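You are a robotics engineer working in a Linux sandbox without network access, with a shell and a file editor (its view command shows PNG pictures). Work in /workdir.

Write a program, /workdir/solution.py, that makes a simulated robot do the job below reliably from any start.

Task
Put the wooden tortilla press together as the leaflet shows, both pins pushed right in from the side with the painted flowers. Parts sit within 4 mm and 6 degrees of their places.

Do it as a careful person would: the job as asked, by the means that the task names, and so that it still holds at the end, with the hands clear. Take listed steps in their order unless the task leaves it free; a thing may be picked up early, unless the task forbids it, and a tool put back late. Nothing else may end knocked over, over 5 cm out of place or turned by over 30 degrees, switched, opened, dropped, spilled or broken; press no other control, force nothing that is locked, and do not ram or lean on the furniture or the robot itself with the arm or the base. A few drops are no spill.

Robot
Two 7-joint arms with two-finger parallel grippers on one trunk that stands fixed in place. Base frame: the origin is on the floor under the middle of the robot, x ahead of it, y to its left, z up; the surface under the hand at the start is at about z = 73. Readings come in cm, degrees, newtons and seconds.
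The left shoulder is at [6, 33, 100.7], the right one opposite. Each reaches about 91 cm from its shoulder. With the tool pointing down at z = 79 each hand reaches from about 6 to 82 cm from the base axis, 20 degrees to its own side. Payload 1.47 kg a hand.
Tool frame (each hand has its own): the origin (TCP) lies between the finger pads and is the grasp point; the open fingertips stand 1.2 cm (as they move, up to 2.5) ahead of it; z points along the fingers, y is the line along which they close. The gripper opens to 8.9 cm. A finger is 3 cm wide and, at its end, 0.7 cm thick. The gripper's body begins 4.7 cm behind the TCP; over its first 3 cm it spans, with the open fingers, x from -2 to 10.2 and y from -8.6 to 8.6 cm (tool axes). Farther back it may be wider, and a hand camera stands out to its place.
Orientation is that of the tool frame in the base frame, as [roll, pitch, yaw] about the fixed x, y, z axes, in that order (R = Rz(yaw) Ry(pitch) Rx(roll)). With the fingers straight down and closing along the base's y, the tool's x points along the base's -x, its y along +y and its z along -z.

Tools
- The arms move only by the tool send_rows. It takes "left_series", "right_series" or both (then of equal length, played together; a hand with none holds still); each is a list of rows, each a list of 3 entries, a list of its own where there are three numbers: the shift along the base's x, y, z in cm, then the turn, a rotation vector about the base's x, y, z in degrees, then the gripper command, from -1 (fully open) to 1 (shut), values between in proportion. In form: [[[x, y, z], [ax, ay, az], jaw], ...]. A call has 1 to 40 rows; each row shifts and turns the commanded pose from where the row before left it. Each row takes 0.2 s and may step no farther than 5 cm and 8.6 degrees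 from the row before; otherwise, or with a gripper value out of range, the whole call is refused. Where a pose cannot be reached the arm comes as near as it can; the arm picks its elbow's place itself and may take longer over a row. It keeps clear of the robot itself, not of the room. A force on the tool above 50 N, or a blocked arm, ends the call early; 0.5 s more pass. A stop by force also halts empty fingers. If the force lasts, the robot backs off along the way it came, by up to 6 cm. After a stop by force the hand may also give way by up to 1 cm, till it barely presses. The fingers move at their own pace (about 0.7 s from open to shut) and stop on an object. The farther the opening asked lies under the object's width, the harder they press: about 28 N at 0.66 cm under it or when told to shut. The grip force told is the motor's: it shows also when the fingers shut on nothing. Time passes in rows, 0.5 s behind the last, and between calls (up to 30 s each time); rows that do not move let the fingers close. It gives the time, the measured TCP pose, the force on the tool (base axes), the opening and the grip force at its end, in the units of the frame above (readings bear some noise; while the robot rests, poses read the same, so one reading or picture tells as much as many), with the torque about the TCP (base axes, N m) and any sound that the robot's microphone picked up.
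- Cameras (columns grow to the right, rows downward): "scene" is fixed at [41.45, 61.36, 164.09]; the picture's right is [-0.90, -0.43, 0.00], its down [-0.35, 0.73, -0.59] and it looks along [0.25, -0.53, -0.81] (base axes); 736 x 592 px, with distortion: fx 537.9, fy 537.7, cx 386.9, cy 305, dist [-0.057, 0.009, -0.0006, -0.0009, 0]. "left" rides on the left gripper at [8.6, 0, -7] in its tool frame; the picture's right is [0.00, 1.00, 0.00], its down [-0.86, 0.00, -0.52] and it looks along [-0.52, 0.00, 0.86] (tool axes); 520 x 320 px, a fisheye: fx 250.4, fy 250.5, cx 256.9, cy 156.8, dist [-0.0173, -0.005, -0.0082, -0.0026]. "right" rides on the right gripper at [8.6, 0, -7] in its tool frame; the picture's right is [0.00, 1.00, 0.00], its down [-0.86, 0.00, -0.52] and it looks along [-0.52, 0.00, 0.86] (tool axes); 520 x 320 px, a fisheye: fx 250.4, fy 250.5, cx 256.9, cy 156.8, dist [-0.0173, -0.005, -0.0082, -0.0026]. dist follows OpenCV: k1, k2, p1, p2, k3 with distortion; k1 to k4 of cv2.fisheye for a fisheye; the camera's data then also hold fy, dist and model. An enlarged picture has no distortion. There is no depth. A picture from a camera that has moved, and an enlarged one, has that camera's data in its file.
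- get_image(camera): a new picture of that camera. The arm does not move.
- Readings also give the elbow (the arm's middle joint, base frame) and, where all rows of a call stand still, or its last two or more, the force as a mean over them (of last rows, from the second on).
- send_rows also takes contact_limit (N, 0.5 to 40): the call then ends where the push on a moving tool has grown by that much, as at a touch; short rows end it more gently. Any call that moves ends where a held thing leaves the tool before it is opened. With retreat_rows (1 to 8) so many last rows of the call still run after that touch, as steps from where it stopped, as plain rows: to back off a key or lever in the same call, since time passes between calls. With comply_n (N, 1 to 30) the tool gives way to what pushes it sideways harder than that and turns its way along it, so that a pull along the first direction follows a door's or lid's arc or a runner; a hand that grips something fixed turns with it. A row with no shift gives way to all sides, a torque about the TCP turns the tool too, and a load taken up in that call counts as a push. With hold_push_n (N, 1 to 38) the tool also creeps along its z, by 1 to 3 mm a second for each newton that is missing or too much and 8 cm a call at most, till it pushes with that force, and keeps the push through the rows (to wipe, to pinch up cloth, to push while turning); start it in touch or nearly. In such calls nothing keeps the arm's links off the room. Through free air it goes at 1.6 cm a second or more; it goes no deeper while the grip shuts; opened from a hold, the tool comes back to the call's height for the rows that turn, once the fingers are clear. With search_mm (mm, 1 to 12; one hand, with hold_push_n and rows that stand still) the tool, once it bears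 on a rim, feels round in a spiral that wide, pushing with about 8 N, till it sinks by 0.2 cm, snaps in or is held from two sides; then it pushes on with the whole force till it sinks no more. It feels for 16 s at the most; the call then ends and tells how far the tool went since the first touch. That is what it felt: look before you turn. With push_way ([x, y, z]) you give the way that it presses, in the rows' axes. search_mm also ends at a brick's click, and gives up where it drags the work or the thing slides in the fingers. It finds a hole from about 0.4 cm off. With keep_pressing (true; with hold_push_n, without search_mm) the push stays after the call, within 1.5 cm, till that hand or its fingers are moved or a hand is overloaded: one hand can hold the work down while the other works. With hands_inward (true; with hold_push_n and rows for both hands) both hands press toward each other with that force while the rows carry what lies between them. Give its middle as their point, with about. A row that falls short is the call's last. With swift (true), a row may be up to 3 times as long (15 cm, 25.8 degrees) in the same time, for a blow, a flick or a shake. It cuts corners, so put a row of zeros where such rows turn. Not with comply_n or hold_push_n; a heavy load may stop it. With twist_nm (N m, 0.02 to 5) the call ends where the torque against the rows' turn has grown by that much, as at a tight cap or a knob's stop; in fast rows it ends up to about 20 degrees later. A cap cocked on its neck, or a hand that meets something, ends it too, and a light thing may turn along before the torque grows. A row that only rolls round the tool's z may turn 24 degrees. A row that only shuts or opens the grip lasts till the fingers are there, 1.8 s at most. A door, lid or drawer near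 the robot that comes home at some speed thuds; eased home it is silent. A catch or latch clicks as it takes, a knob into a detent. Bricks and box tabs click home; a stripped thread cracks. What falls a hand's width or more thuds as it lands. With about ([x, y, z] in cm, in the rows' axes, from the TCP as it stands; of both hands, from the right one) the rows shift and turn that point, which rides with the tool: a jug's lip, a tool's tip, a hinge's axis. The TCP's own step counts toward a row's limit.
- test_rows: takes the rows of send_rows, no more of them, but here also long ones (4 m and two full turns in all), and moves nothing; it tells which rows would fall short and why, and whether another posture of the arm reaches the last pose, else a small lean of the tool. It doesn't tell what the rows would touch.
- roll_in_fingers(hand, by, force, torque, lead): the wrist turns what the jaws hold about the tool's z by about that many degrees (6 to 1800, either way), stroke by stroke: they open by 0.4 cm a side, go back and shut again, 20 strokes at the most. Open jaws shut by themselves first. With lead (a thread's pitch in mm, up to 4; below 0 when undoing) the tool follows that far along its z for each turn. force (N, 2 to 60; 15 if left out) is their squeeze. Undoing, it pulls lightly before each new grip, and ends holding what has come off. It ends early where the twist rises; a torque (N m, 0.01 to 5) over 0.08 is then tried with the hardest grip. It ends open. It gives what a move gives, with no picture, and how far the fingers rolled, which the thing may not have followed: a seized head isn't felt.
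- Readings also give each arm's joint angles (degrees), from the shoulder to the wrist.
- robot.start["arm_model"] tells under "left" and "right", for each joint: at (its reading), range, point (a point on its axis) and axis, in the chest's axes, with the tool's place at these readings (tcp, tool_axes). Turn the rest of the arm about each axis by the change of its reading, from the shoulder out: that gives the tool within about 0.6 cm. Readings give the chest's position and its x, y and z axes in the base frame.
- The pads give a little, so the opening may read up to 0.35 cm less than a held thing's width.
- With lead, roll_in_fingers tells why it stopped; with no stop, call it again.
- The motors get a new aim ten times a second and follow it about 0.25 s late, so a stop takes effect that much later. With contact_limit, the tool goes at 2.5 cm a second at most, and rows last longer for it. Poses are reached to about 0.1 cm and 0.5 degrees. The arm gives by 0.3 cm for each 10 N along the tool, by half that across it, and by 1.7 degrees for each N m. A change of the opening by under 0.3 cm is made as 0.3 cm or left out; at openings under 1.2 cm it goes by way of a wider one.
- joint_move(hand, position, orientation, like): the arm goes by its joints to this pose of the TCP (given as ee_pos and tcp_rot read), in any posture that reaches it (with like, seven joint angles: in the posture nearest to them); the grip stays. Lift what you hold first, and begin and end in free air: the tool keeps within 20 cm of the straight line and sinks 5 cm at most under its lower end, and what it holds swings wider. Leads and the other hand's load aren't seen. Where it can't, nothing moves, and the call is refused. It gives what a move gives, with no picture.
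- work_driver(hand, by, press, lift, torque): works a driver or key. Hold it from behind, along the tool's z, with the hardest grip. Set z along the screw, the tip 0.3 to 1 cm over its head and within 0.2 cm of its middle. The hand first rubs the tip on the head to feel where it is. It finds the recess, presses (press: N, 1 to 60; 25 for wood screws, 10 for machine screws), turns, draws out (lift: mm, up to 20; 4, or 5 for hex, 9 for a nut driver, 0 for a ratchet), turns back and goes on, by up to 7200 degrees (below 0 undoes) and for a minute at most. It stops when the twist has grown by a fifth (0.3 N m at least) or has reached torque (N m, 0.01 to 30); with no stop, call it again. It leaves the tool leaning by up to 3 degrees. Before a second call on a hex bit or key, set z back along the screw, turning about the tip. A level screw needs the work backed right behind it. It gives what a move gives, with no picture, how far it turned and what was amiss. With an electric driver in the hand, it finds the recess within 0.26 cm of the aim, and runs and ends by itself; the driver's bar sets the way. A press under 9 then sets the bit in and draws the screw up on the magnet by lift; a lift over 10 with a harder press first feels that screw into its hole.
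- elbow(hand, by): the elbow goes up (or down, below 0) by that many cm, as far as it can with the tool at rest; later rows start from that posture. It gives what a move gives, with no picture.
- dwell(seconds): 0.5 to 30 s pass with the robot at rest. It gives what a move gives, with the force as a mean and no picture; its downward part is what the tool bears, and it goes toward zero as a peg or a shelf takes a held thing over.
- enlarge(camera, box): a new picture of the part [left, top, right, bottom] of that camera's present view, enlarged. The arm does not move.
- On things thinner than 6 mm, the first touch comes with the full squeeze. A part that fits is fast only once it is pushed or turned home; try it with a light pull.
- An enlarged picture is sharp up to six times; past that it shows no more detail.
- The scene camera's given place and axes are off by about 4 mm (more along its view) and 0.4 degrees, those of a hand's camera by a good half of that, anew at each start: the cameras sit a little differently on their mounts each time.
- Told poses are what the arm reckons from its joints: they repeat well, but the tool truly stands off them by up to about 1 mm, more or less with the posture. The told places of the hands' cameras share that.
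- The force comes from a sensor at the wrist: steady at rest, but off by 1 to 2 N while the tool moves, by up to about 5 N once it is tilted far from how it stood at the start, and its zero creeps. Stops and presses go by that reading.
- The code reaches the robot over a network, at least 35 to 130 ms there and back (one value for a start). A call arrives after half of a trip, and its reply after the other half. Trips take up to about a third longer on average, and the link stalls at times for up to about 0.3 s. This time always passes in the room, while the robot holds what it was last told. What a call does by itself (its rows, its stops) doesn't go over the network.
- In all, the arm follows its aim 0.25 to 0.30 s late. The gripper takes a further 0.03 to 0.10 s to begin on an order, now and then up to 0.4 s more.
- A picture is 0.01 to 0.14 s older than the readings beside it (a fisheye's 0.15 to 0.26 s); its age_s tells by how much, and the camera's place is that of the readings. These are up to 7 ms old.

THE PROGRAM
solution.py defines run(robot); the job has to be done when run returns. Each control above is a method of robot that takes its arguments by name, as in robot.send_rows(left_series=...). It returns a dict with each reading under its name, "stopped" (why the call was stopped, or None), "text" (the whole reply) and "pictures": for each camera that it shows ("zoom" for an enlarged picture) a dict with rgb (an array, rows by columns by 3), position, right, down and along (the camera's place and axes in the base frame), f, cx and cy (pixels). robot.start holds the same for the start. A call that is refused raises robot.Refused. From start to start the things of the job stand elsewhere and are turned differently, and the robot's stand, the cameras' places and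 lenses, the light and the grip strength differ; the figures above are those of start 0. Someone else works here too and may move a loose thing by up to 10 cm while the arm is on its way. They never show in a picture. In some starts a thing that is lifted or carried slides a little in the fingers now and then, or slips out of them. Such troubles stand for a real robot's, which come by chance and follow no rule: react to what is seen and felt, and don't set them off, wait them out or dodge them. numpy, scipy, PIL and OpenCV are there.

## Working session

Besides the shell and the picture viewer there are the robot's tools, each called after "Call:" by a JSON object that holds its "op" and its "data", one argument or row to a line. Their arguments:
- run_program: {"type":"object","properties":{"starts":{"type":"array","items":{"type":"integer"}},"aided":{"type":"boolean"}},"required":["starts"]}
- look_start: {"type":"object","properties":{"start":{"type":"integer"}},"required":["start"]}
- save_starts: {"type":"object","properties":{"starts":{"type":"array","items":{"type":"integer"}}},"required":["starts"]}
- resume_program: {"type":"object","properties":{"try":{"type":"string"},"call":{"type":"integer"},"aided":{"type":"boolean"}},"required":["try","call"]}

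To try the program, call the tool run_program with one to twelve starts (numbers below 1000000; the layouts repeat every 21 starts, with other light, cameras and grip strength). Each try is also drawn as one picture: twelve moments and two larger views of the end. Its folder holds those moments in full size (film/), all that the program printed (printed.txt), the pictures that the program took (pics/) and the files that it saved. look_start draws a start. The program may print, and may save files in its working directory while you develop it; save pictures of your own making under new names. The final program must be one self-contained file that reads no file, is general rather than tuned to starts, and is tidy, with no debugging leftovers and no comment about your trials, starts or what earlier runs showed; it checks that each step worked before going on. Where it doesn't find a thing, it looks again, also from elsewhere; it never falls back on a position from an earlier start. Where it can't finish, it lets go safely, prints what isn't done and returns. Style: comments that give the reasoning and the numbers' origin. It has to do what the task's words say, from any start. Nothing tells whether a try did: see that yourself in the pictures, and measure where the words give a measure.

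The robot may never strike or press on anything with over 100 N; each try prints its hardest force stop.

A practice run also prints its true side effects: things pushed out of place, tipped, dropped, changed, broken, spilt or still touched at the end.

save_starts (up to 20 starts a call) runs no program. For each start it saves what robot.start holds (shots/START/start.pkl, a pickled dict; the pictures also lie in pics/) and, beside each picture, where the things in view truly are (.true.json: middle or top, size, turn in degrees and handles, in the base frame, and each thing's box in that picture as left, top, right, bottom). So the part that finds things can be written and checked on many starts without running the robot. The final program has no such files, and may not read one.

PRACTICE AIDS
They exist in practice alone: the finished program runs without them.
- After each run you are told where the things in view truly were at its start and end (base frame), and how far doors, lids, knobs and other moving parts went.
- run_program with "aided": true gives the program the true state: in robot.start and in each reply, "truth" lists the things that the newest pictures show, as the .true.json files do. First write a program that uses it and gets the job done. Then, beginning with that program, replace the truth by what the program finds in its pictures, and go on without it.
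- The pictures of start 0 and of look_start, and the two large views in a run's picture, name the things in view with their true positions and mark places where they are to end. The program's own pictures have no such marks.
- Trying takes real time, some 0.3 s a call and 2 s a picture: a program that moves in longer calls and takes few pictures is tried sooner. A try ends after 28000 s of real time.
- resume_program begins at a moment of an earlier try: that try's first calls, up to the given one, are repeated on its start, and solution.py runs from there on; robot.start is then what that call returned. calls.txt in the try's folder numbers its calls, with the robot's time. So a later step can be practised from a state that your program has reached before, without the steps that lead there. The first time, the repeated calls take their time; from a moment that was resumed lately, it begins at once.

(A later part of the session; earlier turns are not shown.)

```bash
cd /workdir && cat dev/src/30_vision.py dev/src/40_robot.py
```

```text
# --------------------------------------------------------------------------
# Pictures, and the fit of known shapes to the edges in them
# --------------------------------------------------------------------------

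def soft(value, width):
    return np.clip(0.5 + value / width, 0, 1)


def chroma(rgb):
    """Log ratios red/green and green/blue: they don't change in a shadow."""
    log = np.log(np.maximum(rgb, 0) + 5)
    return log[..., :2] - log[..., 1:]


class Estimate:
    """A pose to be fitted: T0 moved about a pivot, with a spread (cm, degrees)
    for each of the six ways along and about the given axes. With a carrier,
    it also moves as that estimate does."""

    def __init__(self, T0, shift, turn, pivot=(0, 0, 0), axes=np.eye(3), shape=None, carrier=None):
        self.T0, self.shape, self.carrier, self.frame = T0, shape, carrier, pose(apply(T0, pivot), axes)
        self.sigma = np.r_[np.broadcast_to(shift, 3), np.broadcast_to(turn, 3)]
        self.x, self.motion = np.zeros(6), SAME
        self.support, self.seen = 0.0, 0.0

    @property
    def T(self):
        return (self.carrier.motion if self.carrier else SAME) @ self.motion @ self.T0

    def move(self, change):
        self.x = self.x + change
        self.motion = self.frame @ pose(self.x[:3], self.x[3:]) @ inv(self.frame)


def loose(shape, T, shift, turn):
    return Estimate(T, shift, turn, shape.middle, shape=shape)


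class Camera:
    """What is learnt about one camera: its colour cast and how it really sits."""

    def __init__(self, on_hand):
        self.on_hand = on_hand
        self.white = np.array([0.05, 0.12])       # warm room light, till the board has been seen
        error = 0.22 if on_hand else 0.4          # cm and degrees, from the robot's description
        self.mount = Estimate(SAME, (error, error, 1.6 * error), error)


class View:
    def __init__(self, picture, camera, robot_bodies, pads=None):
        self.picture, self.camera, self.robot_bodies, self.pads = picture, camera, robot_bodies, pads
        axes = np.c_[picture["right"], picture["down"], picture["along"]]
        self.told = pose(picture["position"], Rotation.from_matrix(axes).as_matrix())
        self.image = cv2.GaussianBlur(picture["rgb"].astype(np.float32), (0, 0), 0.7)
        self.size = np.array(self.image.shape[1::-1])
        self.f = np.array([picture["f"], picture.get("fy", picture["f"])])
        # Each arm stands up to 1 mm off its told pose, so one's camera is off to the other.
        self.wobble = Estimate(SAME, 0.15, 0.2)
        self.maps_white = None

    @property
    def T(self):
        return self.told @ self.camera.mount.T @ self.wobble.T

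    def project(self, points):
        """Pixels of the points, and which of them lie in the picture."""
        p, model, T = self.picture, self.picture.get("model"), self.T
        x, y, z = T[:3, :3].T @ (points - T[:3, 3]).T
        ahead = z > 0.5
        x, y = x / np.maximum(z, 0.5), y / np.maximum(z, 0.5)
        r2 = x * x + y * y + 1e-12
        if model == "fisheye":
            k1, k2, k3, k4 = p["dist"]
            theta = np.arctan(np.sqrt(r2))
            t2 = theta * theta
            scale = theta * (1 + t2 * (k1 + t2 * (k2 + t2 * (k3 + t2 * k4)))) / np.sqrt(r2)
            x, y, ahead = x * scale, y * scale, ahead & (theta < 1.0)       # the image circle ends there
        elif model:
            k1, k2, p1, p2, k3 = p["dist"]
            scale = 1 + r2 * (k1 + r2 * (k2 + r2 * k3)) + 2 * (p1 * y + p2 * x)
            x, y, ahead = x * scale + p2 * r2, y * scale + p1 * r2, ahead & (r2 < 1.5)
        u, v = x * self.f[0] + p["cx"], y * self.f[1] + p["cy"]
        return np.stack([u, v], 1), ahead & (u > 2) & (v > 2) & (u < self.size[0] - 3) & (v < self.size[1] - 3)

    def unhidden(self, points, bodies, margin=-0.04):
        """Which points neither the bodies nor the robot hide."""
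        eye, clear = self.T[:3, 3], np.ones(len(points), bool)
        for group, extra in ((self.robot_bodies, 0.08), (bodies, margin)):
            for shape, T in group:
                back = inv(T)
                clear[clear] = ~shape.hides(apply(back, eye), apply(back, points[clear]), extra)
        return clear

    @property
    def maps(self):
        """For each pixel and material, how well the colour fits (0 to 1).

        Against the board's white, redness (the first ratio less the second) is
        under -0.1 for the pale wood, 0.1 to 0.25 for the dark wood and over
        0.5 for the pins' heads. Steel and board are both grey."""
        if self.maps_white is not self.camera.white:
            self.maps_white = self.camera.white
            a, b = np.moveaxis(chroma(self.image) - self.camera.white.astype(np.float32), 2, 0)
            value = self.image.max(2)
            lit = soft(value - 22, 12)
            pale = soft(b - 0.2, 0.12) * soft(b - a - 0.01, 0.08) * soft(a - 0.05, 0.08)
            dark = soft(a - b - 0.075, 0.06) * soft(0.38 - a + b, 0.12) * soft(a - 0.02, 0.08)
            red = soft(a - b - 0.4, 0.14)
            grey = soft(0.16 - np.hypot(a, b), 0.14)
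            self._maps = {PALE: pale * lit, DARK: dark * lit, RED: red * lit, WHITE: grey * lit, MIRROR: grey,
                          STEEL: grey * soft(value - 60, 30), BLACK: soft(75 - value, 40)}
        return self._maps

    def sample(self, image, pixels):
        pixels = pixels.astype(np.float32)
        return cv2.remap(image, pixels[..., 0], pixels[..., 1], cv2.INTER_LINEAR,
                         borderMode=cv2.BORDER_REPLICATE)

    def lookup(self, image, points, bodies=None):
        """The image's values at the points, and which of these are in sight."""
        pixels, seen = self.project(points)
        if bodies is not None:
            seen[seen] = self.unhidden(points[seen], bodies)
        column, row = np.round(pixels.clip(0, self.size - 1)).astype(int).T
        return image[row, column], seen


class Edges:
    """The edge points of one shape in one view, each with the three likeliest
    steps in the picture along its normal."""

    def __init__(self, view, target, bodies, reach):
        self.view, self.target = view, target
        shape, T = target.shape, target.T
        sight = unit(apply(inv(T), view.T[:3, 3]) - shape.points)
        a, b = (shape.face_a * sight).sum(1), (shape.face_b * sight).sum(1)
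        rim = ~shape.face_b.any(1)
        outline = (a * b < 0) & ~rim
        crease = ((shape.face_a * shape.face_b).sum(1) < 0.7) & (a > 0.15) & (b > 0.15)
        # A shaft can't be told from its shadow unless it's some 10 pixels wide.
        shaft = np.isin(shape.materials, (MIRROR, STEEL))
        close = view.f[0] > 10 * np.linalg.norm(T[:3, 3] - view.T[:3, 3])
        chosen = np.flatnonzero((outline | crease | (rim & (a > 0.2))) & (close | ~shaft))
        points = apply(T, shape.points[chosen])
        pixels, seen = view.project(points)
        if target is not view.pads:
            seen[seen] = view.unhidden(points[seen], bodies)
        chosen, points, pixels = chosen[seen], points[seen], pixels[seen]
        self.count = len(chosen)
        if not self.count:
            return
        tangent = (view.project(points + 0.01 * shape.tangent[chosen] @ T[:3, :3].T)[0] - pixels) * 100
        self.length = np.linalg.norm(tangent, axis=1) * shape.step[chosen]
        tangent = unit(tangent)
        normal = tangent[:, ::-1] * [-1, 1]
        outward = (shape.face_a + shape.face_b)[chosen] @ T[:3, :3].T
        flip = ((view.project(points + 0.01 * outward)[0] - pixels) * normal).sum(1) < 0
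        normal[flip] *= -1
        self.local, self.slack, self.pixels, self.normal = shape.points[chosen], shape.slack[chosen], pixels, normal
        self.kind, self.shaft = np.where(outline, 0, np.where(rim, 1, 2))[chosen], shaft[chosen]
        self.scale = view.f[0] / np.linalg.norm(points - view.T[:3, 3], axis=1)    # pixels per cm
        self.slope = np.stack([((view.project(points + 0.01 * axis)[0] - pixels) * normal).sum(1)
                               for axis in (X, Y, Z)], 1) * 100
        self.search(shape.materials[chosen], tangent, reach)

    def search(self, materials, tangent, reach):
        view = self.view
        radius = int(np.clip(2.5 * reach * np.median(self.scale), 3, 70))
        offsets = np.arange(-radius - 5, radius + 6)
        line = self.pixels[:, None] + self.normal[:, None] * offsets[:, None]
        rgb = sum(view.sample(view.image, line + tangent[:, None] * k) for k in (-1.2, 0, 1.2)) / 3
        match = np.zeros(line.shape[:2], np.float32)
        for material in set(materials):
            match[materials == material] = view.sample(view.maps[material], line[materials == material])

        def at(values, k):
            return values[:, 5 + k:values.shape[1] - 5 + k]

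        step = np.linalg.norm(np.gradient(rgb, axis=1), axis=2)
        level = 0.02 * rgb.mean(2) + 1.2
        inside, outside = (sum(at(match, k * side) for k in (2, 3, 4)) / 3 for side in (-1, 1))
        kind = self.kind[:, None]
        colour = np.where(kind == 0, (0.03 + inside) * (1 - 0.7 * outside),
                          np.where(kind == 1, 0.1 + 0.7 * np.maximum(inside, outside), 0.4 * inside * outside))
        # A mirror may have any colour. Of its stripes, the outline is the last
        # one before the calm background.
        calm = soft(0.5 - (at(step, 3) + at(step, 4) + at(step, 5)) / (3 * at(step, 0) + 1e-6), 0.8)
        colour[materials == MIRROR] = ((1 - 0.9 * inside * outside) * calm)[materials == MIRROR]
        colour[materials == STEEL] = (inside * (inside - outside).clip(0, 1))[materials == STEEL]
        left, mid, right = at(step, -1), at(step, 0), at(step, 1)
        strength = mid ** 2 / (mid ** 2 + at(level, 0) ** 2 * 2)
        weight = np.where((mid > left) & (mid >= right), strength * colour, 0)
        place = offsets[5:-5] + 0.5 * (left - right) / np.minimum(left - 2 * mid + right, -1e-6)
        best = np.argsort(-weight * np.exp(-(offsets[5:-5] / radius) ** 2), axis=1)[:, :3]
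        self.weight = np.take_along_axis(weight, best, 1)
        self.place = np.take_along_axis(place, best, 1).clip(-100, 100)

    def misses(self):
        """Pixels from each edge point to its three candidates, and the points."""
        points = apply(self.target.T, self.local)
        pixels = self.view.project(points)[0]
        return self.place - ((pixels - self.pixels) * self.normal).sum(1, keepdims=True), points

    def equations(self, tolerance, columns):
        """Weighted residuals and their derivatives by each estimate in columns."""
        miss, points = self.misses()
        sigma = np.hypot(np.hypot(tolerance, self.slack) * self.scale, 0.5)
        share = self.weight * np.exp(-0.5 * (miss / sigma[:, None]) ** 2)
        residual = (share * miss).sum(1) / (share.sum(1) + 1e-9)
        # Errors along an edge go together over some 12 pixels, or 2 cm.
        weight = share.sum(1) / (share.sum(1) + 0.12) * self.length / np.maximum(12, 2 * self.scale) / sigma ** 2
        jacobian = np.zeros((self.count, 6 * len(columns)))
        for k, estimate in enumerate(columns):
            if estimate is self.target or estimate is self.target.carrier:
                frame, sign = estimate.frame @ pose(estimate.x[:3]), 1
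            elif estimate is self.view.wobble or estimate is self.view.camera.mount:
                frame, sign = self.view.T, -1
            else:
                continue
            turning = np.radians(np.cross(points - frame[:3, 3], self.slope))
            jacobian[:, 6 * k:6 * k + 6] = sign * np.hstack([self.slope @ frame[:3, :3], turning @ frame[:3, :3]])
        return jacobian, residual, weight

    def support(self):
        """Length (cm) of the outline that the picture bears out, and of all of it."""
        miss = self.misses()[0]
        near = np.abs(miss) < np.hypot((0.03 + self.slack) * self.scale, 0.9)[:, None]
        length = self.length / self.scale * (self.kind < 2) * np.where(self.shaft, 0.4, 1)      # a shaft's is faint
        return length @ np.minimum((self.weight * near).max(1) / 0.3, 1), length.sum()


def colour_share(views, shape, T, bodies):
    """The share of the shape, as far as it's in sight, that shows its colour."""
    points = apply(T, (PIN_HEAD if shape is PIN else shape).template[0])
    values, seen = np.moveaxis([view.lookup(view.maps[shape.material], points, bodies) for view in views], 1, 0)
    return ((values * seen).sum() + 1) / (seen.sum() + 1)


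def fit(views, targets, bodies, reach=0.5, also=()):
    """Moves the targets (and the cameras' estimates in also) till their edges lie
    on those in the views. The search narrows from reach (cm) round by round.
    Each target gets its support (0 to 1) and the length of its outline in sight (cm)."""
    columns = [*targets, *also]
    prior = np.concatenate([estimate.sigma for estimate in columns]) ** -2.0
    while True:
        hiding = list(bodies) + [(target.shape, target.T) for target in targets]
        groups = [Edges(view, target, hiding, reach) for view in views for target in targets]
        groups += [Edges(view, view.pads, [], reach / 2) for view in views if view.pads and view.camera.mount in also]
        groups = [group for group in groups if group.count]
        for tolerance in reach * np.array([1, 1, 0.7, 0.5, 0.35]):
            normal = np.diag(prior)
            pull = -prior * np.concatenate([estimate.x for estimate in columns])
            for group in groups:
                jacobian, residual, weight = group.equations(tolerance, columns)
                normal += (jacobian.T * weight) @ jacobian
                pull += (jacobian.T * weight) @ residual
            for estimate, change in zip(columns, np.linalg.solve(normal, pull).reshape(-1, 6)):
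                estimate.move(change)
        if reach < 0.06:
            break
        reach *= 0.5
    for target in targets:
        found, target.seen = np.sum([(0, 0)] + [g.support() for g in groups if g.target is target], 0)
        others = [body for body in hiding if body[0] is not target.shape or gap(body[1], target.T)[0] > 0.5]
        target.support = found / max(target.seen, 3.0) * colour_share(views, target.shape, target.T, others)


# --------------------------------------------------------------------------
# The arms
# --------------------------------------------------------------------------

class Trouble(Exception):
    """A step didn't work out; the caller looks again and tries anew."""


TOOL_DOWN = np.diag([-1.0, 1, -1])      # fingers down, the camera on the robot's side


def tool_pose(at, yaw=0.0, swing=(0, 0, 0)):
    return pose(at, swing) @ turned(Z, yaw) @ pose(turn=TOOL_DOWN)


def swing_and_yaw(T):
    """Splits a tool's orientation into its lean from the vertical and its yaw."""
    swing = unit(np.cross(-Z, T[:3, 2])) * angle_between(-Z, T[:3, 2])
    return swing, heading((pose(turn=-swing) @ T)[:3, 0]) - 180


def glide(A, B, step=3.5, turn=7.0, extra_yaw=0.0):
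    """The poses after A on a straight line to B. Lean and yaw change evenly, and
    extra_yaw of a full turn takes the long way round."""
    (swing_a, yaw_a), (swing_b, yaw_b) = swing_and_yaw(A), swing_and_yaw(B)
    shift, swing, yaw = B[:3, 3] - A[:3, 3], swing_b - swing_a, wrap(yaw_b - yaw_a) + extra_yaw
    count = int(max(np.linalg.norm(shift) / step, (np.linalg.norm(swing) + abs(yaw)) / turn)) + 1
    return [tool_pose(A[:3, 3] + s * shift, yaw_a + s * yaw, swing_a + s * swing)
            for s in np.arange(1, count + 1) / count]


def limb(a, b, radius):
    """A rod round the line from a to b, standing for a link of an arm."""
    ball = radius * unit([v for v in itertools.product((-1, 0, 1), repeat=3) if any(v)])
    return Shape().solid(np.vstack([a + ball, b + ball])).done(), np.eye(4)


class Arm:
    # From the arm model: shoulder to elbow, elbow to wrist, the wrist's offsets
    # along and across the tool, and the forearm axis's angle to its link.
    UPPER, FORE, ALONG, ACROSS, CRANK = 29.77, 35.12, 24.7, 7.6, np.radians(12.75)

    def __init__(self, rig, name):
        self.rig, self.name, self.side = rig, name, 1 if name == "left" else -1
        self.model = rig.robot.start["arm_model"][name]
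        self.chest = pose(rig.state["chest position"], np.transpose(rig.state["chest axes"]))
        self.shoulder = apply(self.chest, self.model["point"][0])
        self.jaw = -1.0
        self.load = None          # the part in the fingers
        self.grip = None          # and its pose in the tool frame
        self.failures = []        # tool poses that didn't work out
        # Out of the other arm's way, and leaning so that its camera watches the press.
        self.park = tool_pose((31, 48 * self.side, 103), -55 * self.side,
                              apply(turned(Z, -55 * self.side), -42 * Y))

    def reading(self, what):
        return np.array(self.rig.state[f"{self.name}_{what}"], float)

    @property
    def T(self):
        return pose(self.reading("ee_pos"),
                    Rotation.from_euler("xyz", self.reading("tcp_rot"), degrees=True).as_matrix())

    @property
    def opening(self):
        return float(self.reading("gripper_width"))

    @property
    def force(self):
        return self.reading("ft_force")

    def bodies(self):
        """The hand and the links as they stand now."""
        moved, points = self.chest, []
        for point, axis, change in zip(self.model["point"], self.model["axis"],
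                                       self.reading("joint angles") - self.model["at"]):
            points.append(apply(moved, point))
            moved = moved @ pose(point) @ turned(axis, change) @ pose(-np.array(point))
        hub = apply(self.T, -self.ALONG * Z)
        return [(hand_shape(round(self.opening, 1)), self.T), limb(points[0], points[3], 12),
                limb(points[3], points[4], 10), limb(points[4], hub, 6.5)]

    def posture(self, poses):
        """For each tool pose, with the elbow up: the spare reach (cm), the
        wrist's bend, and the last joint's angle. A straight or side-turned wrist
        counts as no bend, as the arm swings its elbow about wildly there."""
        poses = np.asarray(poses)
        z = poses[:, :3, 2]
        hub = poses[:, :3, 3] - self.ALONG * z - self.shoulder

        def across(v):
            return unit(v - z * (v * z).sum(1, keepdims=True))

        outward = offset = across(hub * [1, 1, 0] + 0.3 * np.linalg.norm(hub, axis=1, keepdims=True) * Z)
        for _ in range(6):
            wrist = hub - self.ACROSS * offset
            d = np.linalg.norm(wrist, axis=1)
            inner = np.arccos(np.clip((d ** 2 + self.FORE ** 2 - self.UPPER ** 2) / (2 * d * self.FORE), -1, 1))
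            pitch = (np.arcsin(wrist[:, 2] / d) - inner - self.CRANK)[:, None]
            forearm = unit(wrist * [1, 1, 0]) * np.cos(pitch) + Z * np.sin(pitch)
            offset = across(forearm)
        bend = np.degrees(np.arccos((forearm * z).sum(1).clip(-1, 1))) * ((offset * outward).sum(1) > 0.3)
        roll = np.degrees(np.arctan2((offset * poses[:, :3, 1]).sum(1), (offset * poses[:, :3, 0]).sum(1)))
        return self.UPPER + self.FORE - d, bend * (d > 17), roll * self.side

    def strain(self, poses):
        """0 for an easy pose, more near the arm's limits, the parked other hand
        or a pose that has failed, and infinite beyond the limits."""
        spare, bend, roll = self.posture(poses)
        apart = np.linalg.norm(poses[:, :3, 3] - 12 * poses[:, :3, 2] - self.rig.other(self).park[:3, 3], axis=1)
        cost = (np.maximum(3.5 - spare, 0) / 2 + np.maximum(28 - bend, 0) / 12
                + np.maximum(np.abs(roll) - 165, 0) / 20 + np.maximum(36 - apart, 0) / 4)
        for T in self.failures:
            cost += 3 * (np.abs(poses - T) < [0.3, 0.3, 0.3, 4]).all((1, 2))
        return np.where((spare > 0.9) & (bend > 16) & (apart > 28), cost, np.inf)

    def pulled_in(self, T):
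        """The pose, drawn towards the shoulder as far as the reach demands."""
        while self.posture([T])[0][0] < 1.5:
            T = shifted(T, unit(self.shoulder - T[:3, 3]) * [0.5, 0.5, 0])
        return T

    def sweep(self, stations):
        """Poses from here through the stations. Where the last joint would run into
        its stop, the leg after the first station turns the other way round."""
        def through(extra_yaw):
            legs = zip([self.T] + stations, stations)
            return [T for k, (A, B) in enumerate(legs) for T in glide(A, B, extra_yaw=extra_yaw * (k == 1))]

        rolls = np.r_[self.reading("joint angles")[6], self.posture(through(0))[2]]
        return through(-360 * self.side * np.round(np.unwrap(rolls, period=360)[-1] / 360))

    def raise_elbow(self):
        """An elbow that has swung aside stays there, and would cost reach later."""
        hub = apply(self.T, -self.ALONG * Z) - self.shoulder
        if abs((self.reading("elbow") - self.shoulder) @ unit(np.cross(hub, Z))) > 7:
            self.rig.state = self.rig.robot.elbow(hand=self.name, by=25)

    def rows(self, poses, jaw):
        rows, last = [], self.T
        for T in poses:
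            rows.append([(T[:3, 3] - last[:3, 3]).tolist(), rotvec(T @ inv(last)).tolist(), float(jaw)])
            last = T
        return rows

    def reaches(self, poses):
        """Asks the robot whether it can follow the poses. Long rows will do for that."""
        stride = len(poses) // 38 + 1
        rows = self.rows(poses[::-stride][::-1], self.jaw)
        try:
            return "fall short" not in self.rig.robot.test_rows(**{self.name + "_series": rows})["text"]
        except self.rig.robot.Refused:
            return False

    def follow(self, poses, opening=None, **options):
        """Plays the poses, and tells why the arm stopped, if it did."""
        if opening is not None:
            self.jaw = float(np.clip(1 - 2 * opening / FULL_OPENING, -1, 1))
        rows = self.rows(poses, self.jaw)
        for first in range(0, len(rows), 40):
            self.rig.state = self.rig.robot.send_rows(
                **{self.name + "_series": rows[first:first + 40]}, **options)
            if self.rig.state["stopped"]:
                return self.rig.state["stopped"]
        return None

    def go(self, T, step=1.5, **options):
        """A straight move that comes to rest, since pictures lag the arm."""
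        return self.follow(glide(self.T, T, step, min(4 * step, 7)) + [T], **options)

    def fingers(self, opening):
        self.follow([self.T], opening)


class Rig:
    """The robot's two arms and three cameras."""

    def __init__(self, robot):
        self.robot, self.state = robot, robot.start
        self.left, self.right = self.arms = Arm(self, "left"), Arm(self, "right")
        self.cameras = {name: Camera(name != "scene") for name in ("scene", "left", "right")}
        self.wide = {name: self.view(name, picture) for name, picture in robot.start["pictures"].items()}
        self.lens = {arm.name: inv(arm.T) @ self.wide[arm.name].told for arm in self.arms}

    def other(self, arm):
        return self.left if arm is self.right else self.right

    def view(self, name, picture):
        bodies, pads = [], None
        for arm in self.arms:
            if arm.name == name:
                bodies.append((hand_shape(round(arm.opening, 1), False), arm.T))
                pads = loose(pad_edges(arm.opening), arm.T, 0, 0)
            else:
                bodies += arm.bodies()
        return View(picture, self.cameras[name], bodies, pads)

    def look(self, name):
        return self.view(name, self.robot.get_image(camera=name)["pictures"][name])

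    def zoom(self, arm, points):
        """An enlarged picture round the points. Its box counts in undistorted pixels."""
        wide = copy.copy(self.wide[arm.name])
        wide.picture, wide.told = {**wide.picture, "model": None}, arm.T @ self.lens[arm.name]
        pixels = wide.project(points)[0].clip(0, wide.size)
        low, high = pixels.min(0), pixels.max(0)
        half = np.clip((high - low) / 2 + 8, wide.size.min() / 9, wide.size / 2)
        middle = np.clip((low + high) / 2, half, wide.size - half)
        reply = self.robot.enlarge(camera=arm.name, box=[int(v) for v in np.r_[middle - half, middle + half]])
        return self.view(arm.name, reply["pictures"]["zoom"])
```

```bash
cd /workdir && cat dev/dbg.py && cat dev/mc.py && cat dev/t7.py && cat dev/replay.py && ls runs | tail -20 && df -h /workdir | tail -1
```

```text
# ======================= DEV ONLY =======================
import pickle, time, traceback
np.set_printoptions(precision=2,suppress=True,linewidth=200)
LOG=open('log.txt','w'); NPIC=[0]
def log(*a): print(*a,file=LOG,flush=True)
def draw(view,bodies,hide,scale=1):
    im=cv2.resize(view.picture['rgb'][:,:,::-1],None,fx=scale,fy=scale,interpolation=cv2.INTER_CUBIC)
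    for shape,T in bodies:
        if len(shape.points):
            e=Edges(view,loose(shape,T,1,1),hide,0.05)
            if not e.count: continue
            good=((np.abs(e.misses()[0])<np.hypot(0.05*e.scale,.9)[:,None])*e.weight).max(1)>.15
            for u,g in zip(e.pixels,good): cv2.circle(im,(int((u[0]+.5)*scale),int((u[1]+.5)*scale)),0,(0,255,0) if g else (255,0,255),-1)
    return im
def sheet(views,bodies,name):
    ims=[draw(v,bodies,bodies) for v in views]; h=max(i.shape[0] for i in ims)
    NPIC[0]+=1; f=f'd{NPIC[0]:03d}_{name}.jpg'
    cv2.imwrite(f,np.hstack([np.pad(i,((0,h-i.shape[0]),(0,0),(0,0))) for i in ims]),[1,93]); return f
def p6(T): return np.r_[T[:3,3],rotvec(T)]
class Spy:
    def __init__(s,r): s.r=r; s.start=r.start; s.Refused=r.Refused; s.n=0; s.pics=[]; CUR['spy']=s; s.truth=list(r.start.get('truth') or [])
    def __getattr__(s,name):
        def call(**k):
            s.n+=1; r=getattr(s.r,name)(**k)
            if r.get('truth'):
                new=r['truth']; s.truth=new+[t for t in s.truth if all(np.linalg.norm(np.subtract(t['centre'],u['centre']))>.01 for u in new)][:12]
            if name in('get_image','enlarge'):
                for key,p in r['pictures'].items():
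                    s.pics.append({**{a:b for a,b in p.items() if a!='rgb'},'key':key}); p['idx']=len(s.pics)-1
            if name not in('get_image','enlarge','test_rows'):
                h=k.get('hand') or ('left' if 'left_series' in k else 'right'); rows=k.get(h+'_series',[])
                o={a:b for a,b in k.items() if 'series' not in a}
                extra=[l for l in r['text'].split('\n') if not l.startswith(('left_','right_','time','chest','left joints','right joints'))]
                log(f"   #{s.n} t{r['time']:.0f} {name} {h[0]} n{len(rows)} {o} at",np.array(r[h+'_ee_pos']),'F',np.array(r[h+'_ft_force']),'M',np.array(r[h+'_moment']),'w',r[h+'_gripper_width'],'J',np.array(r[h+'_joint angles']).round().astype(int),'STOP' if r['stopped'] else '',' | '.join(extra)[:300])
            elif name=='test_rows' and 'fall short' in r['text']: log('   test_rows:',r['text'][:300])
            return r
        return call
def wrap_method(cls,name,after=None,before=None):
    f=getattr(cls,name)
    def g(self,*a,**k):
        if before: before(self,*a,**k)
        r=f(self,*a,**k)
        if after: after(self,r,*a,**k)
        return r
    setattr(cls,name,g)
CUR={}; FITS=[]
_fit=fit
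def fit(views,targets,*a,**k):
    _fit(views,targets,*a,**k); FITS.append([views,targets]); del FITS[:-400]
    if len(FITS)>1: FITS[-2][0]=None
def last_fit(p):
    return next((e for _,ts in FITS[::-1] for e in ts if e.shape is p.shape and gap(e.T,p.T,p.shape.middle)[0]<.7),Estimate(SAME,0,0))
def after_plan(self,m,step):
    CUR['move']=m
    log(f"== {step.text}: {m.part.kind.name} {m.arm.name} cost {m.cost-REGRASP:.1f} w{m.grasp.width} from",m.part.T[:3,3],'to',m.to[:3,3],'final' if m.step else 'stopover','tilt %.0f'%angle_between((m.part.T@m.grasp.T)[:3,2],-Z))
wrap_method(Planner,'next_move',after_plan)
def off6(b,step,T):
    D=inv(b.press@step.goal)@T
    return p6(D@(turned(Z,180) if D[0,0]<0 else SAME))
def terr(b,part,T):
    c=apply(T,part.shape.middle); n=part.kind.name.split()[0]
    return next((c-t['centre'] for t in b.rig.robot.truth if n in t['name'] and np.linalg.norm(c-t['centre'])<2.5),'?')
def after_measure(self,r,m):
    held,others=r; views=FITS[-1][0]; base=FITS[-1][1][1]; b=self.bench; arm,step,part=m.arm,m.step,m.part
    f=sheet(views,b.screens(part,*others)+[(e.shape,e.T) for e in (held,*others.values())],'meas')
    log(f"  meas {f[:4]} sup {held.support:.2f}/{held.seen:.0f} base {base.support:.2f}",*(['slip',p6(arm.grip@m.grasp.T)] if arm.load else ['free']),'off',off6(b,step,held.T),'err',terr(b,part,held.T),*[f'{off6(b,p.step,e.T)[:3]}{e.support:.1f}' for p,e in others.items()])
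def after_understand(self,r,views):
    log('== survey',self.surveys,'base',self.press[:3,3],'%.1f'%heading(self.press[:3,0]),sheet(views[-1:],self.screens(),'surv'))
    for p in self.parts:
        if p.step is None: log('  ',p.kind.name,*(['LOST'] if p.T is None else [apply(p.T,p.shape.middle),'tilt %.0f'%angle_between(p.T[:3,2],Z),'sup %.2f'%last_fit(p).support,'err',terr(self,p,p.T)]))
wrap_method(Bench,'understand',after_understand)
_print=print
def print(*a,**k):
    _print(*a,**k)
    if 'file' not in k: log('!!',*a)
wrap_method(Job,'measure',after_measure)
wrap_method(Job,'pick',lambda self,r,m: r and log('  picked slip',p6(m.arm.grip@m.grasp.T)))
wrap_method(Bench,'confirm',lambda self,r,views,parts: log('  confirm',sheet(views[-2:],self.screens(),'conf'),*[f'{p.kind.name[:2]}:'+('LOST' if p.T is None else '%.2f/%d'%(last_fit(p).support,last_fit(p).seen)) for p in parts]))
SNAPS=[]
def snap(kind,b,m=None,**extra):
    rig=b.rig; P=b.parts
    SNAPS.append(dict(kind=kind,site=b.site,press=b.press,parts=[(p.T,STEPS.index(p.step) if p.step else None) for p in P],
        cams={n:(c.white,c.mount.x) for n,c in rig.cameras.items()},state={k:v for k,v in rig.state.items() if k not in('pictures','truth')},
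        arms=[(P.index(a.load) if a.load else None,a.grip) for a in rig.arms],npic=len(rig.robot.pics),n=rig.robot.n,d=NPIC[0]+1,
        move=m and (P.index(m.part),m.arm.name,m.grasp.T,m.grasp.width,m.to,STEPS.index(m.step) if m.step else None,m.origin),**extra))
def snap_truth(*a,**k): SNAPS[-1]['truth']=CUR['spy'].truth
wrap_method(Job,'measure',snap_truth,lambda self,m: snap('measure',self.bench,m))
wrap_method(Bench,'understand',lambda self,r,v:log('  mounts',*[c.mount.x for c in self.rig.cameras.values()]),lambda self,views: snap('survey',self,views=[(v.picture['idx'],v.state) for v in views],truth=CUR['spy'].truth))
wrap_method(Rig,'view',lambda self,r,*a: setattr(r,'state',{k:v for k,v in self.state.items() if k not in('pictures','truth')}))
def before_load(self,m,views=None):
    if views is None: snap('load',self.bench,m,grips=list(m.grips))
def after_load(self,r,m,views=None):
    if views is None:
        snap_truth(); log('  load',sheet(FITS[-1][0],self.bench.screens(),'load'),'sup %.2f/%d'%(r.support,r.seen),p6(m.arm.grip@m.grasp.T),'err',terr(self.bench,m.part,r.T))
wrap_method(Job,'see_load',after_load,before_load)
_run=run
def run(robot):
    t0=time.process_time()
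    try: _run(Spy(robot))
    except Exception as e:
        log(traceback.format_exc()); print('EXC',repr(e)[:150])
    pickle.dump((SNAPS,CUR['spy'].pics,{k:v for k,v in robot.start.items() if k!='pictures'},{n:{a:b for a,b in p.items() if a!='rgb'} for n,p in robot.start['pictures'].items()}),open('snaps.pkl','wb'))
    log('cpu',time.process_time()-t0)
src=open('/workdir/dev/mc_make.py').read(); exec(src[:src.index("if __name__")])
D=pickle.load(open('/workdir/dev/tmp/drops.pkl','rb'))
def case(n):
    s,k,R=D[n]; b=state(s,k); p=b.parts[k]; p.T=R
    if p.kind is PIN_KIND: p.T=max((R@turned(Y,a) for a in range(360)),key=lambda T:T[2,2])
    if p.kind is LEVER_KIND and R[2,2]<0: p.T=R@turned(X,180)
    b.settle(p)
    # the hard case: its twin is already used up or out of the question
    for q in b.parts[k+1:]:
        if q.kind is p.kind: q.kind=Kind('other',q.shape,q.kind.rests,q.kind.twins,q.kind.grasps)
    return b,p,STEPS[k]
def trial(n):
    b,p,step=case(n); pl=Planner(b); c=apply(p.T,p.shape.middle); t0=time.time()
    o=f'{n} s{D[n][0]} {step.text[:10]} {apply(inv(b.site),c).round(1)} x{c[0]:.0f} up{p.T[2,:3]}:'; ok=False
    try:
        for _ in range(7):
            m=pl.next_move(step); e=getattr(m,'entry',m.grasp)
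            o+=f" {m.part.kind.name[:2]}{'*' if e is not m.grasp else ''}{'' if e.width else 'DRAG'}{'' if m.step else '>'}{m.arm.name[0].upper()}{m.cost-REGRASP:.0f}"
            m.part.T=m.to
            if m.part.kind is LEVER_KIND and .5<abs(m.to[2,1])<.7: m.part.T=max((m.to@turned(X,a) for a in (38,-38)),key=lambda T:abs(T[2,2])); m.part.T[2,3]=b.level([m.to[:3,3]])[0]+1.29; o+='TIP'
            if m.step: ok=True; break
    except Trouble as t: o+=' NO WAY'
    print('ok  ' if ok else 'FAIL',o,f'{time.time()-t0:.0f}s',flush=True)
if __name__=='__main__':
    for n in eval(sys.argv[1]): trial(n)
exec(open('/workdir/dev/offline.py').read()); exec(open('/workdir/dev/truth.py').read())
import os
print({k.name:len(k.grasps) for k in (SHORT,TALL,PLATE_KIND,LEVER_KIND,PIN_KIND)},len(hand_shape(3.1).skin))
for s in map(int,sys.argv[1:]):
    start=pickle.load(open(f'/workdir/shots/{s}/start.pkl','rb'))
    rig=Rig(Fake(start)); b=Bench(rig); bench_from_truth(b,truth_of(s))
    if s==8:
        for p,T in zip(b.parts,pickle.load(open('/workdir/dev/tmp/found8.pkl','rb'))[1]): p.T=T
    for p in b.parts: b.settle(p)
    pl=Planner(b); o=f'{s}:'; t0=time.time()
    try:
      for step in STEPS:
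        for _ in range(6):
            m=pl.next_move(step); A,B=m.part.T@m.grasp.T,m.to@m.grasp.T
            o+=f" {m.part.kind.name[:2]}{'' if m.step else '>(%.0f,%.0f)'%tuple(m.to[:2,3])} {m.arm.name[0].upper()}{m.cost-REGRASP:.1f} w{m.grasp.width:.0f} t{angle_between(A[:3,2],-Z):.0f}/{angle_between(B[:3,2],-Z):.0f};"
            m.part.T=m.to
            if m.step: m.part.step=step; break
    except Trouble as t: o+=f' TROUBLE {t}'
    print(o,f'{time.time()-t0:.0f}s',flush=True)
# offline replay of snapshots recorded by dbg.py
exec(open('/workdir/dev/lib.py').read())
FITS=[]
_fit=fit
def fit(views,targets,*a,**k):
    _fit(views,targets,*a,**k); FITS.append([views,targets]); del FITS[:-400]
    if len(FITS)>1: FITS[-2][0]=None
class Run:
    def __init__(s,name):
        s.dir='/workdir/runs/'+name; s.snaps,s.pics,s.start,sp=pickle.load(open(s.dir+'/snaps.pkl','rb'))
        s.files=[f for f in sorted(glob.glob(s.dir+'/pics/*.png'),key=lambda f:int(f.split('/')[-1].split('_')[0])) if not f.split('/')[-1].startswith('000')]
        s.start['pictures']={n:{**p,'rgb':cv2.imread(f'{s.dir}/pics/000_{n}.png')[:,:,::-1].copy()} for n,p in sp.items()}
        assert len(s.files)==len(s.pics),(len(s.files),len(s.pics))
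    def pic(s,k): return {**s.pics[k],'rgb':cv2.imread(s.files[k])[:,:,::-1].copy()}
    def get_image(s,**k): s.k+=1; return {'pictures':{s.pics[s.k-1]['key']:s.pic(s.k-1)}}
    def enlarge(s,**k):
        if s.old and s.k==s.k0+3: return {'pictures':{'zoom':s.pic(s.k0)}}
        return s.get_image()
    def job(s,sn):
        j=Job(s); b=j.bench; s.k=s.k0=sn['npic']; s.old='/017_' in s.dir; j.rig.state=sn['state']; b.site,b.press=sn['site'],sn['press']; b.changed=False; j.left=0
        for p,(T,st) in zip(b.parts,sn['parts']): p.T=T; p.step=None if st is None else STEPS[st]
        for n,(w,x) in sn['cams'].items(): c=j.rig.cameras[n]; c.white=w; c.mount.move(x)
        for a,(l,g) in zip(j.rig.arms,sn['arms']): a.load=None if l is None else b.parts[l]; a.grip=g
        m=None
        if sn['move']:
            p,a,T,w,to,st,o=sn['move']; m=Move(0,b.parts[p],getattr(j.rig,a),Grasp(T,w),to,None if st is None else STEPS[st]); m.origin=o
        return j,m
    def views(s,j,sn):
        out=[]
        for k,st in sn['views']: j.rig.state=st; out.append(j.rig.view(s.pics[k]['key'],s.pic(k)))
        return out
def p6(T): return np.r_[T[:3,3],rotvec(T)]
def off6(b,step,T):
    D=inv(b.press@step.goal)@T
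    return p6(D@(turned(Z,180) if D[0,0]<0 else SAME))
def terr(truth,part,T):
    c=apply(T,part.shape.middle); n=part.kind.name.split()[0]
    return min([c-t['centre'] for t in truth if n in t['name']]+[np.full(3,99.)],key=np.linalg.norm)
017_start5
018_start0
018_start17
018_start2
018_start8
019_start1
019_start13
019_start16
019_start18
019_start3
019_start4
020_start10
020_start11
020_start12
020_start14
020_start15
020_start19
020_start6
020_start7
020_start9
/dev/vda        252G  3.8G   78G   5% /
```

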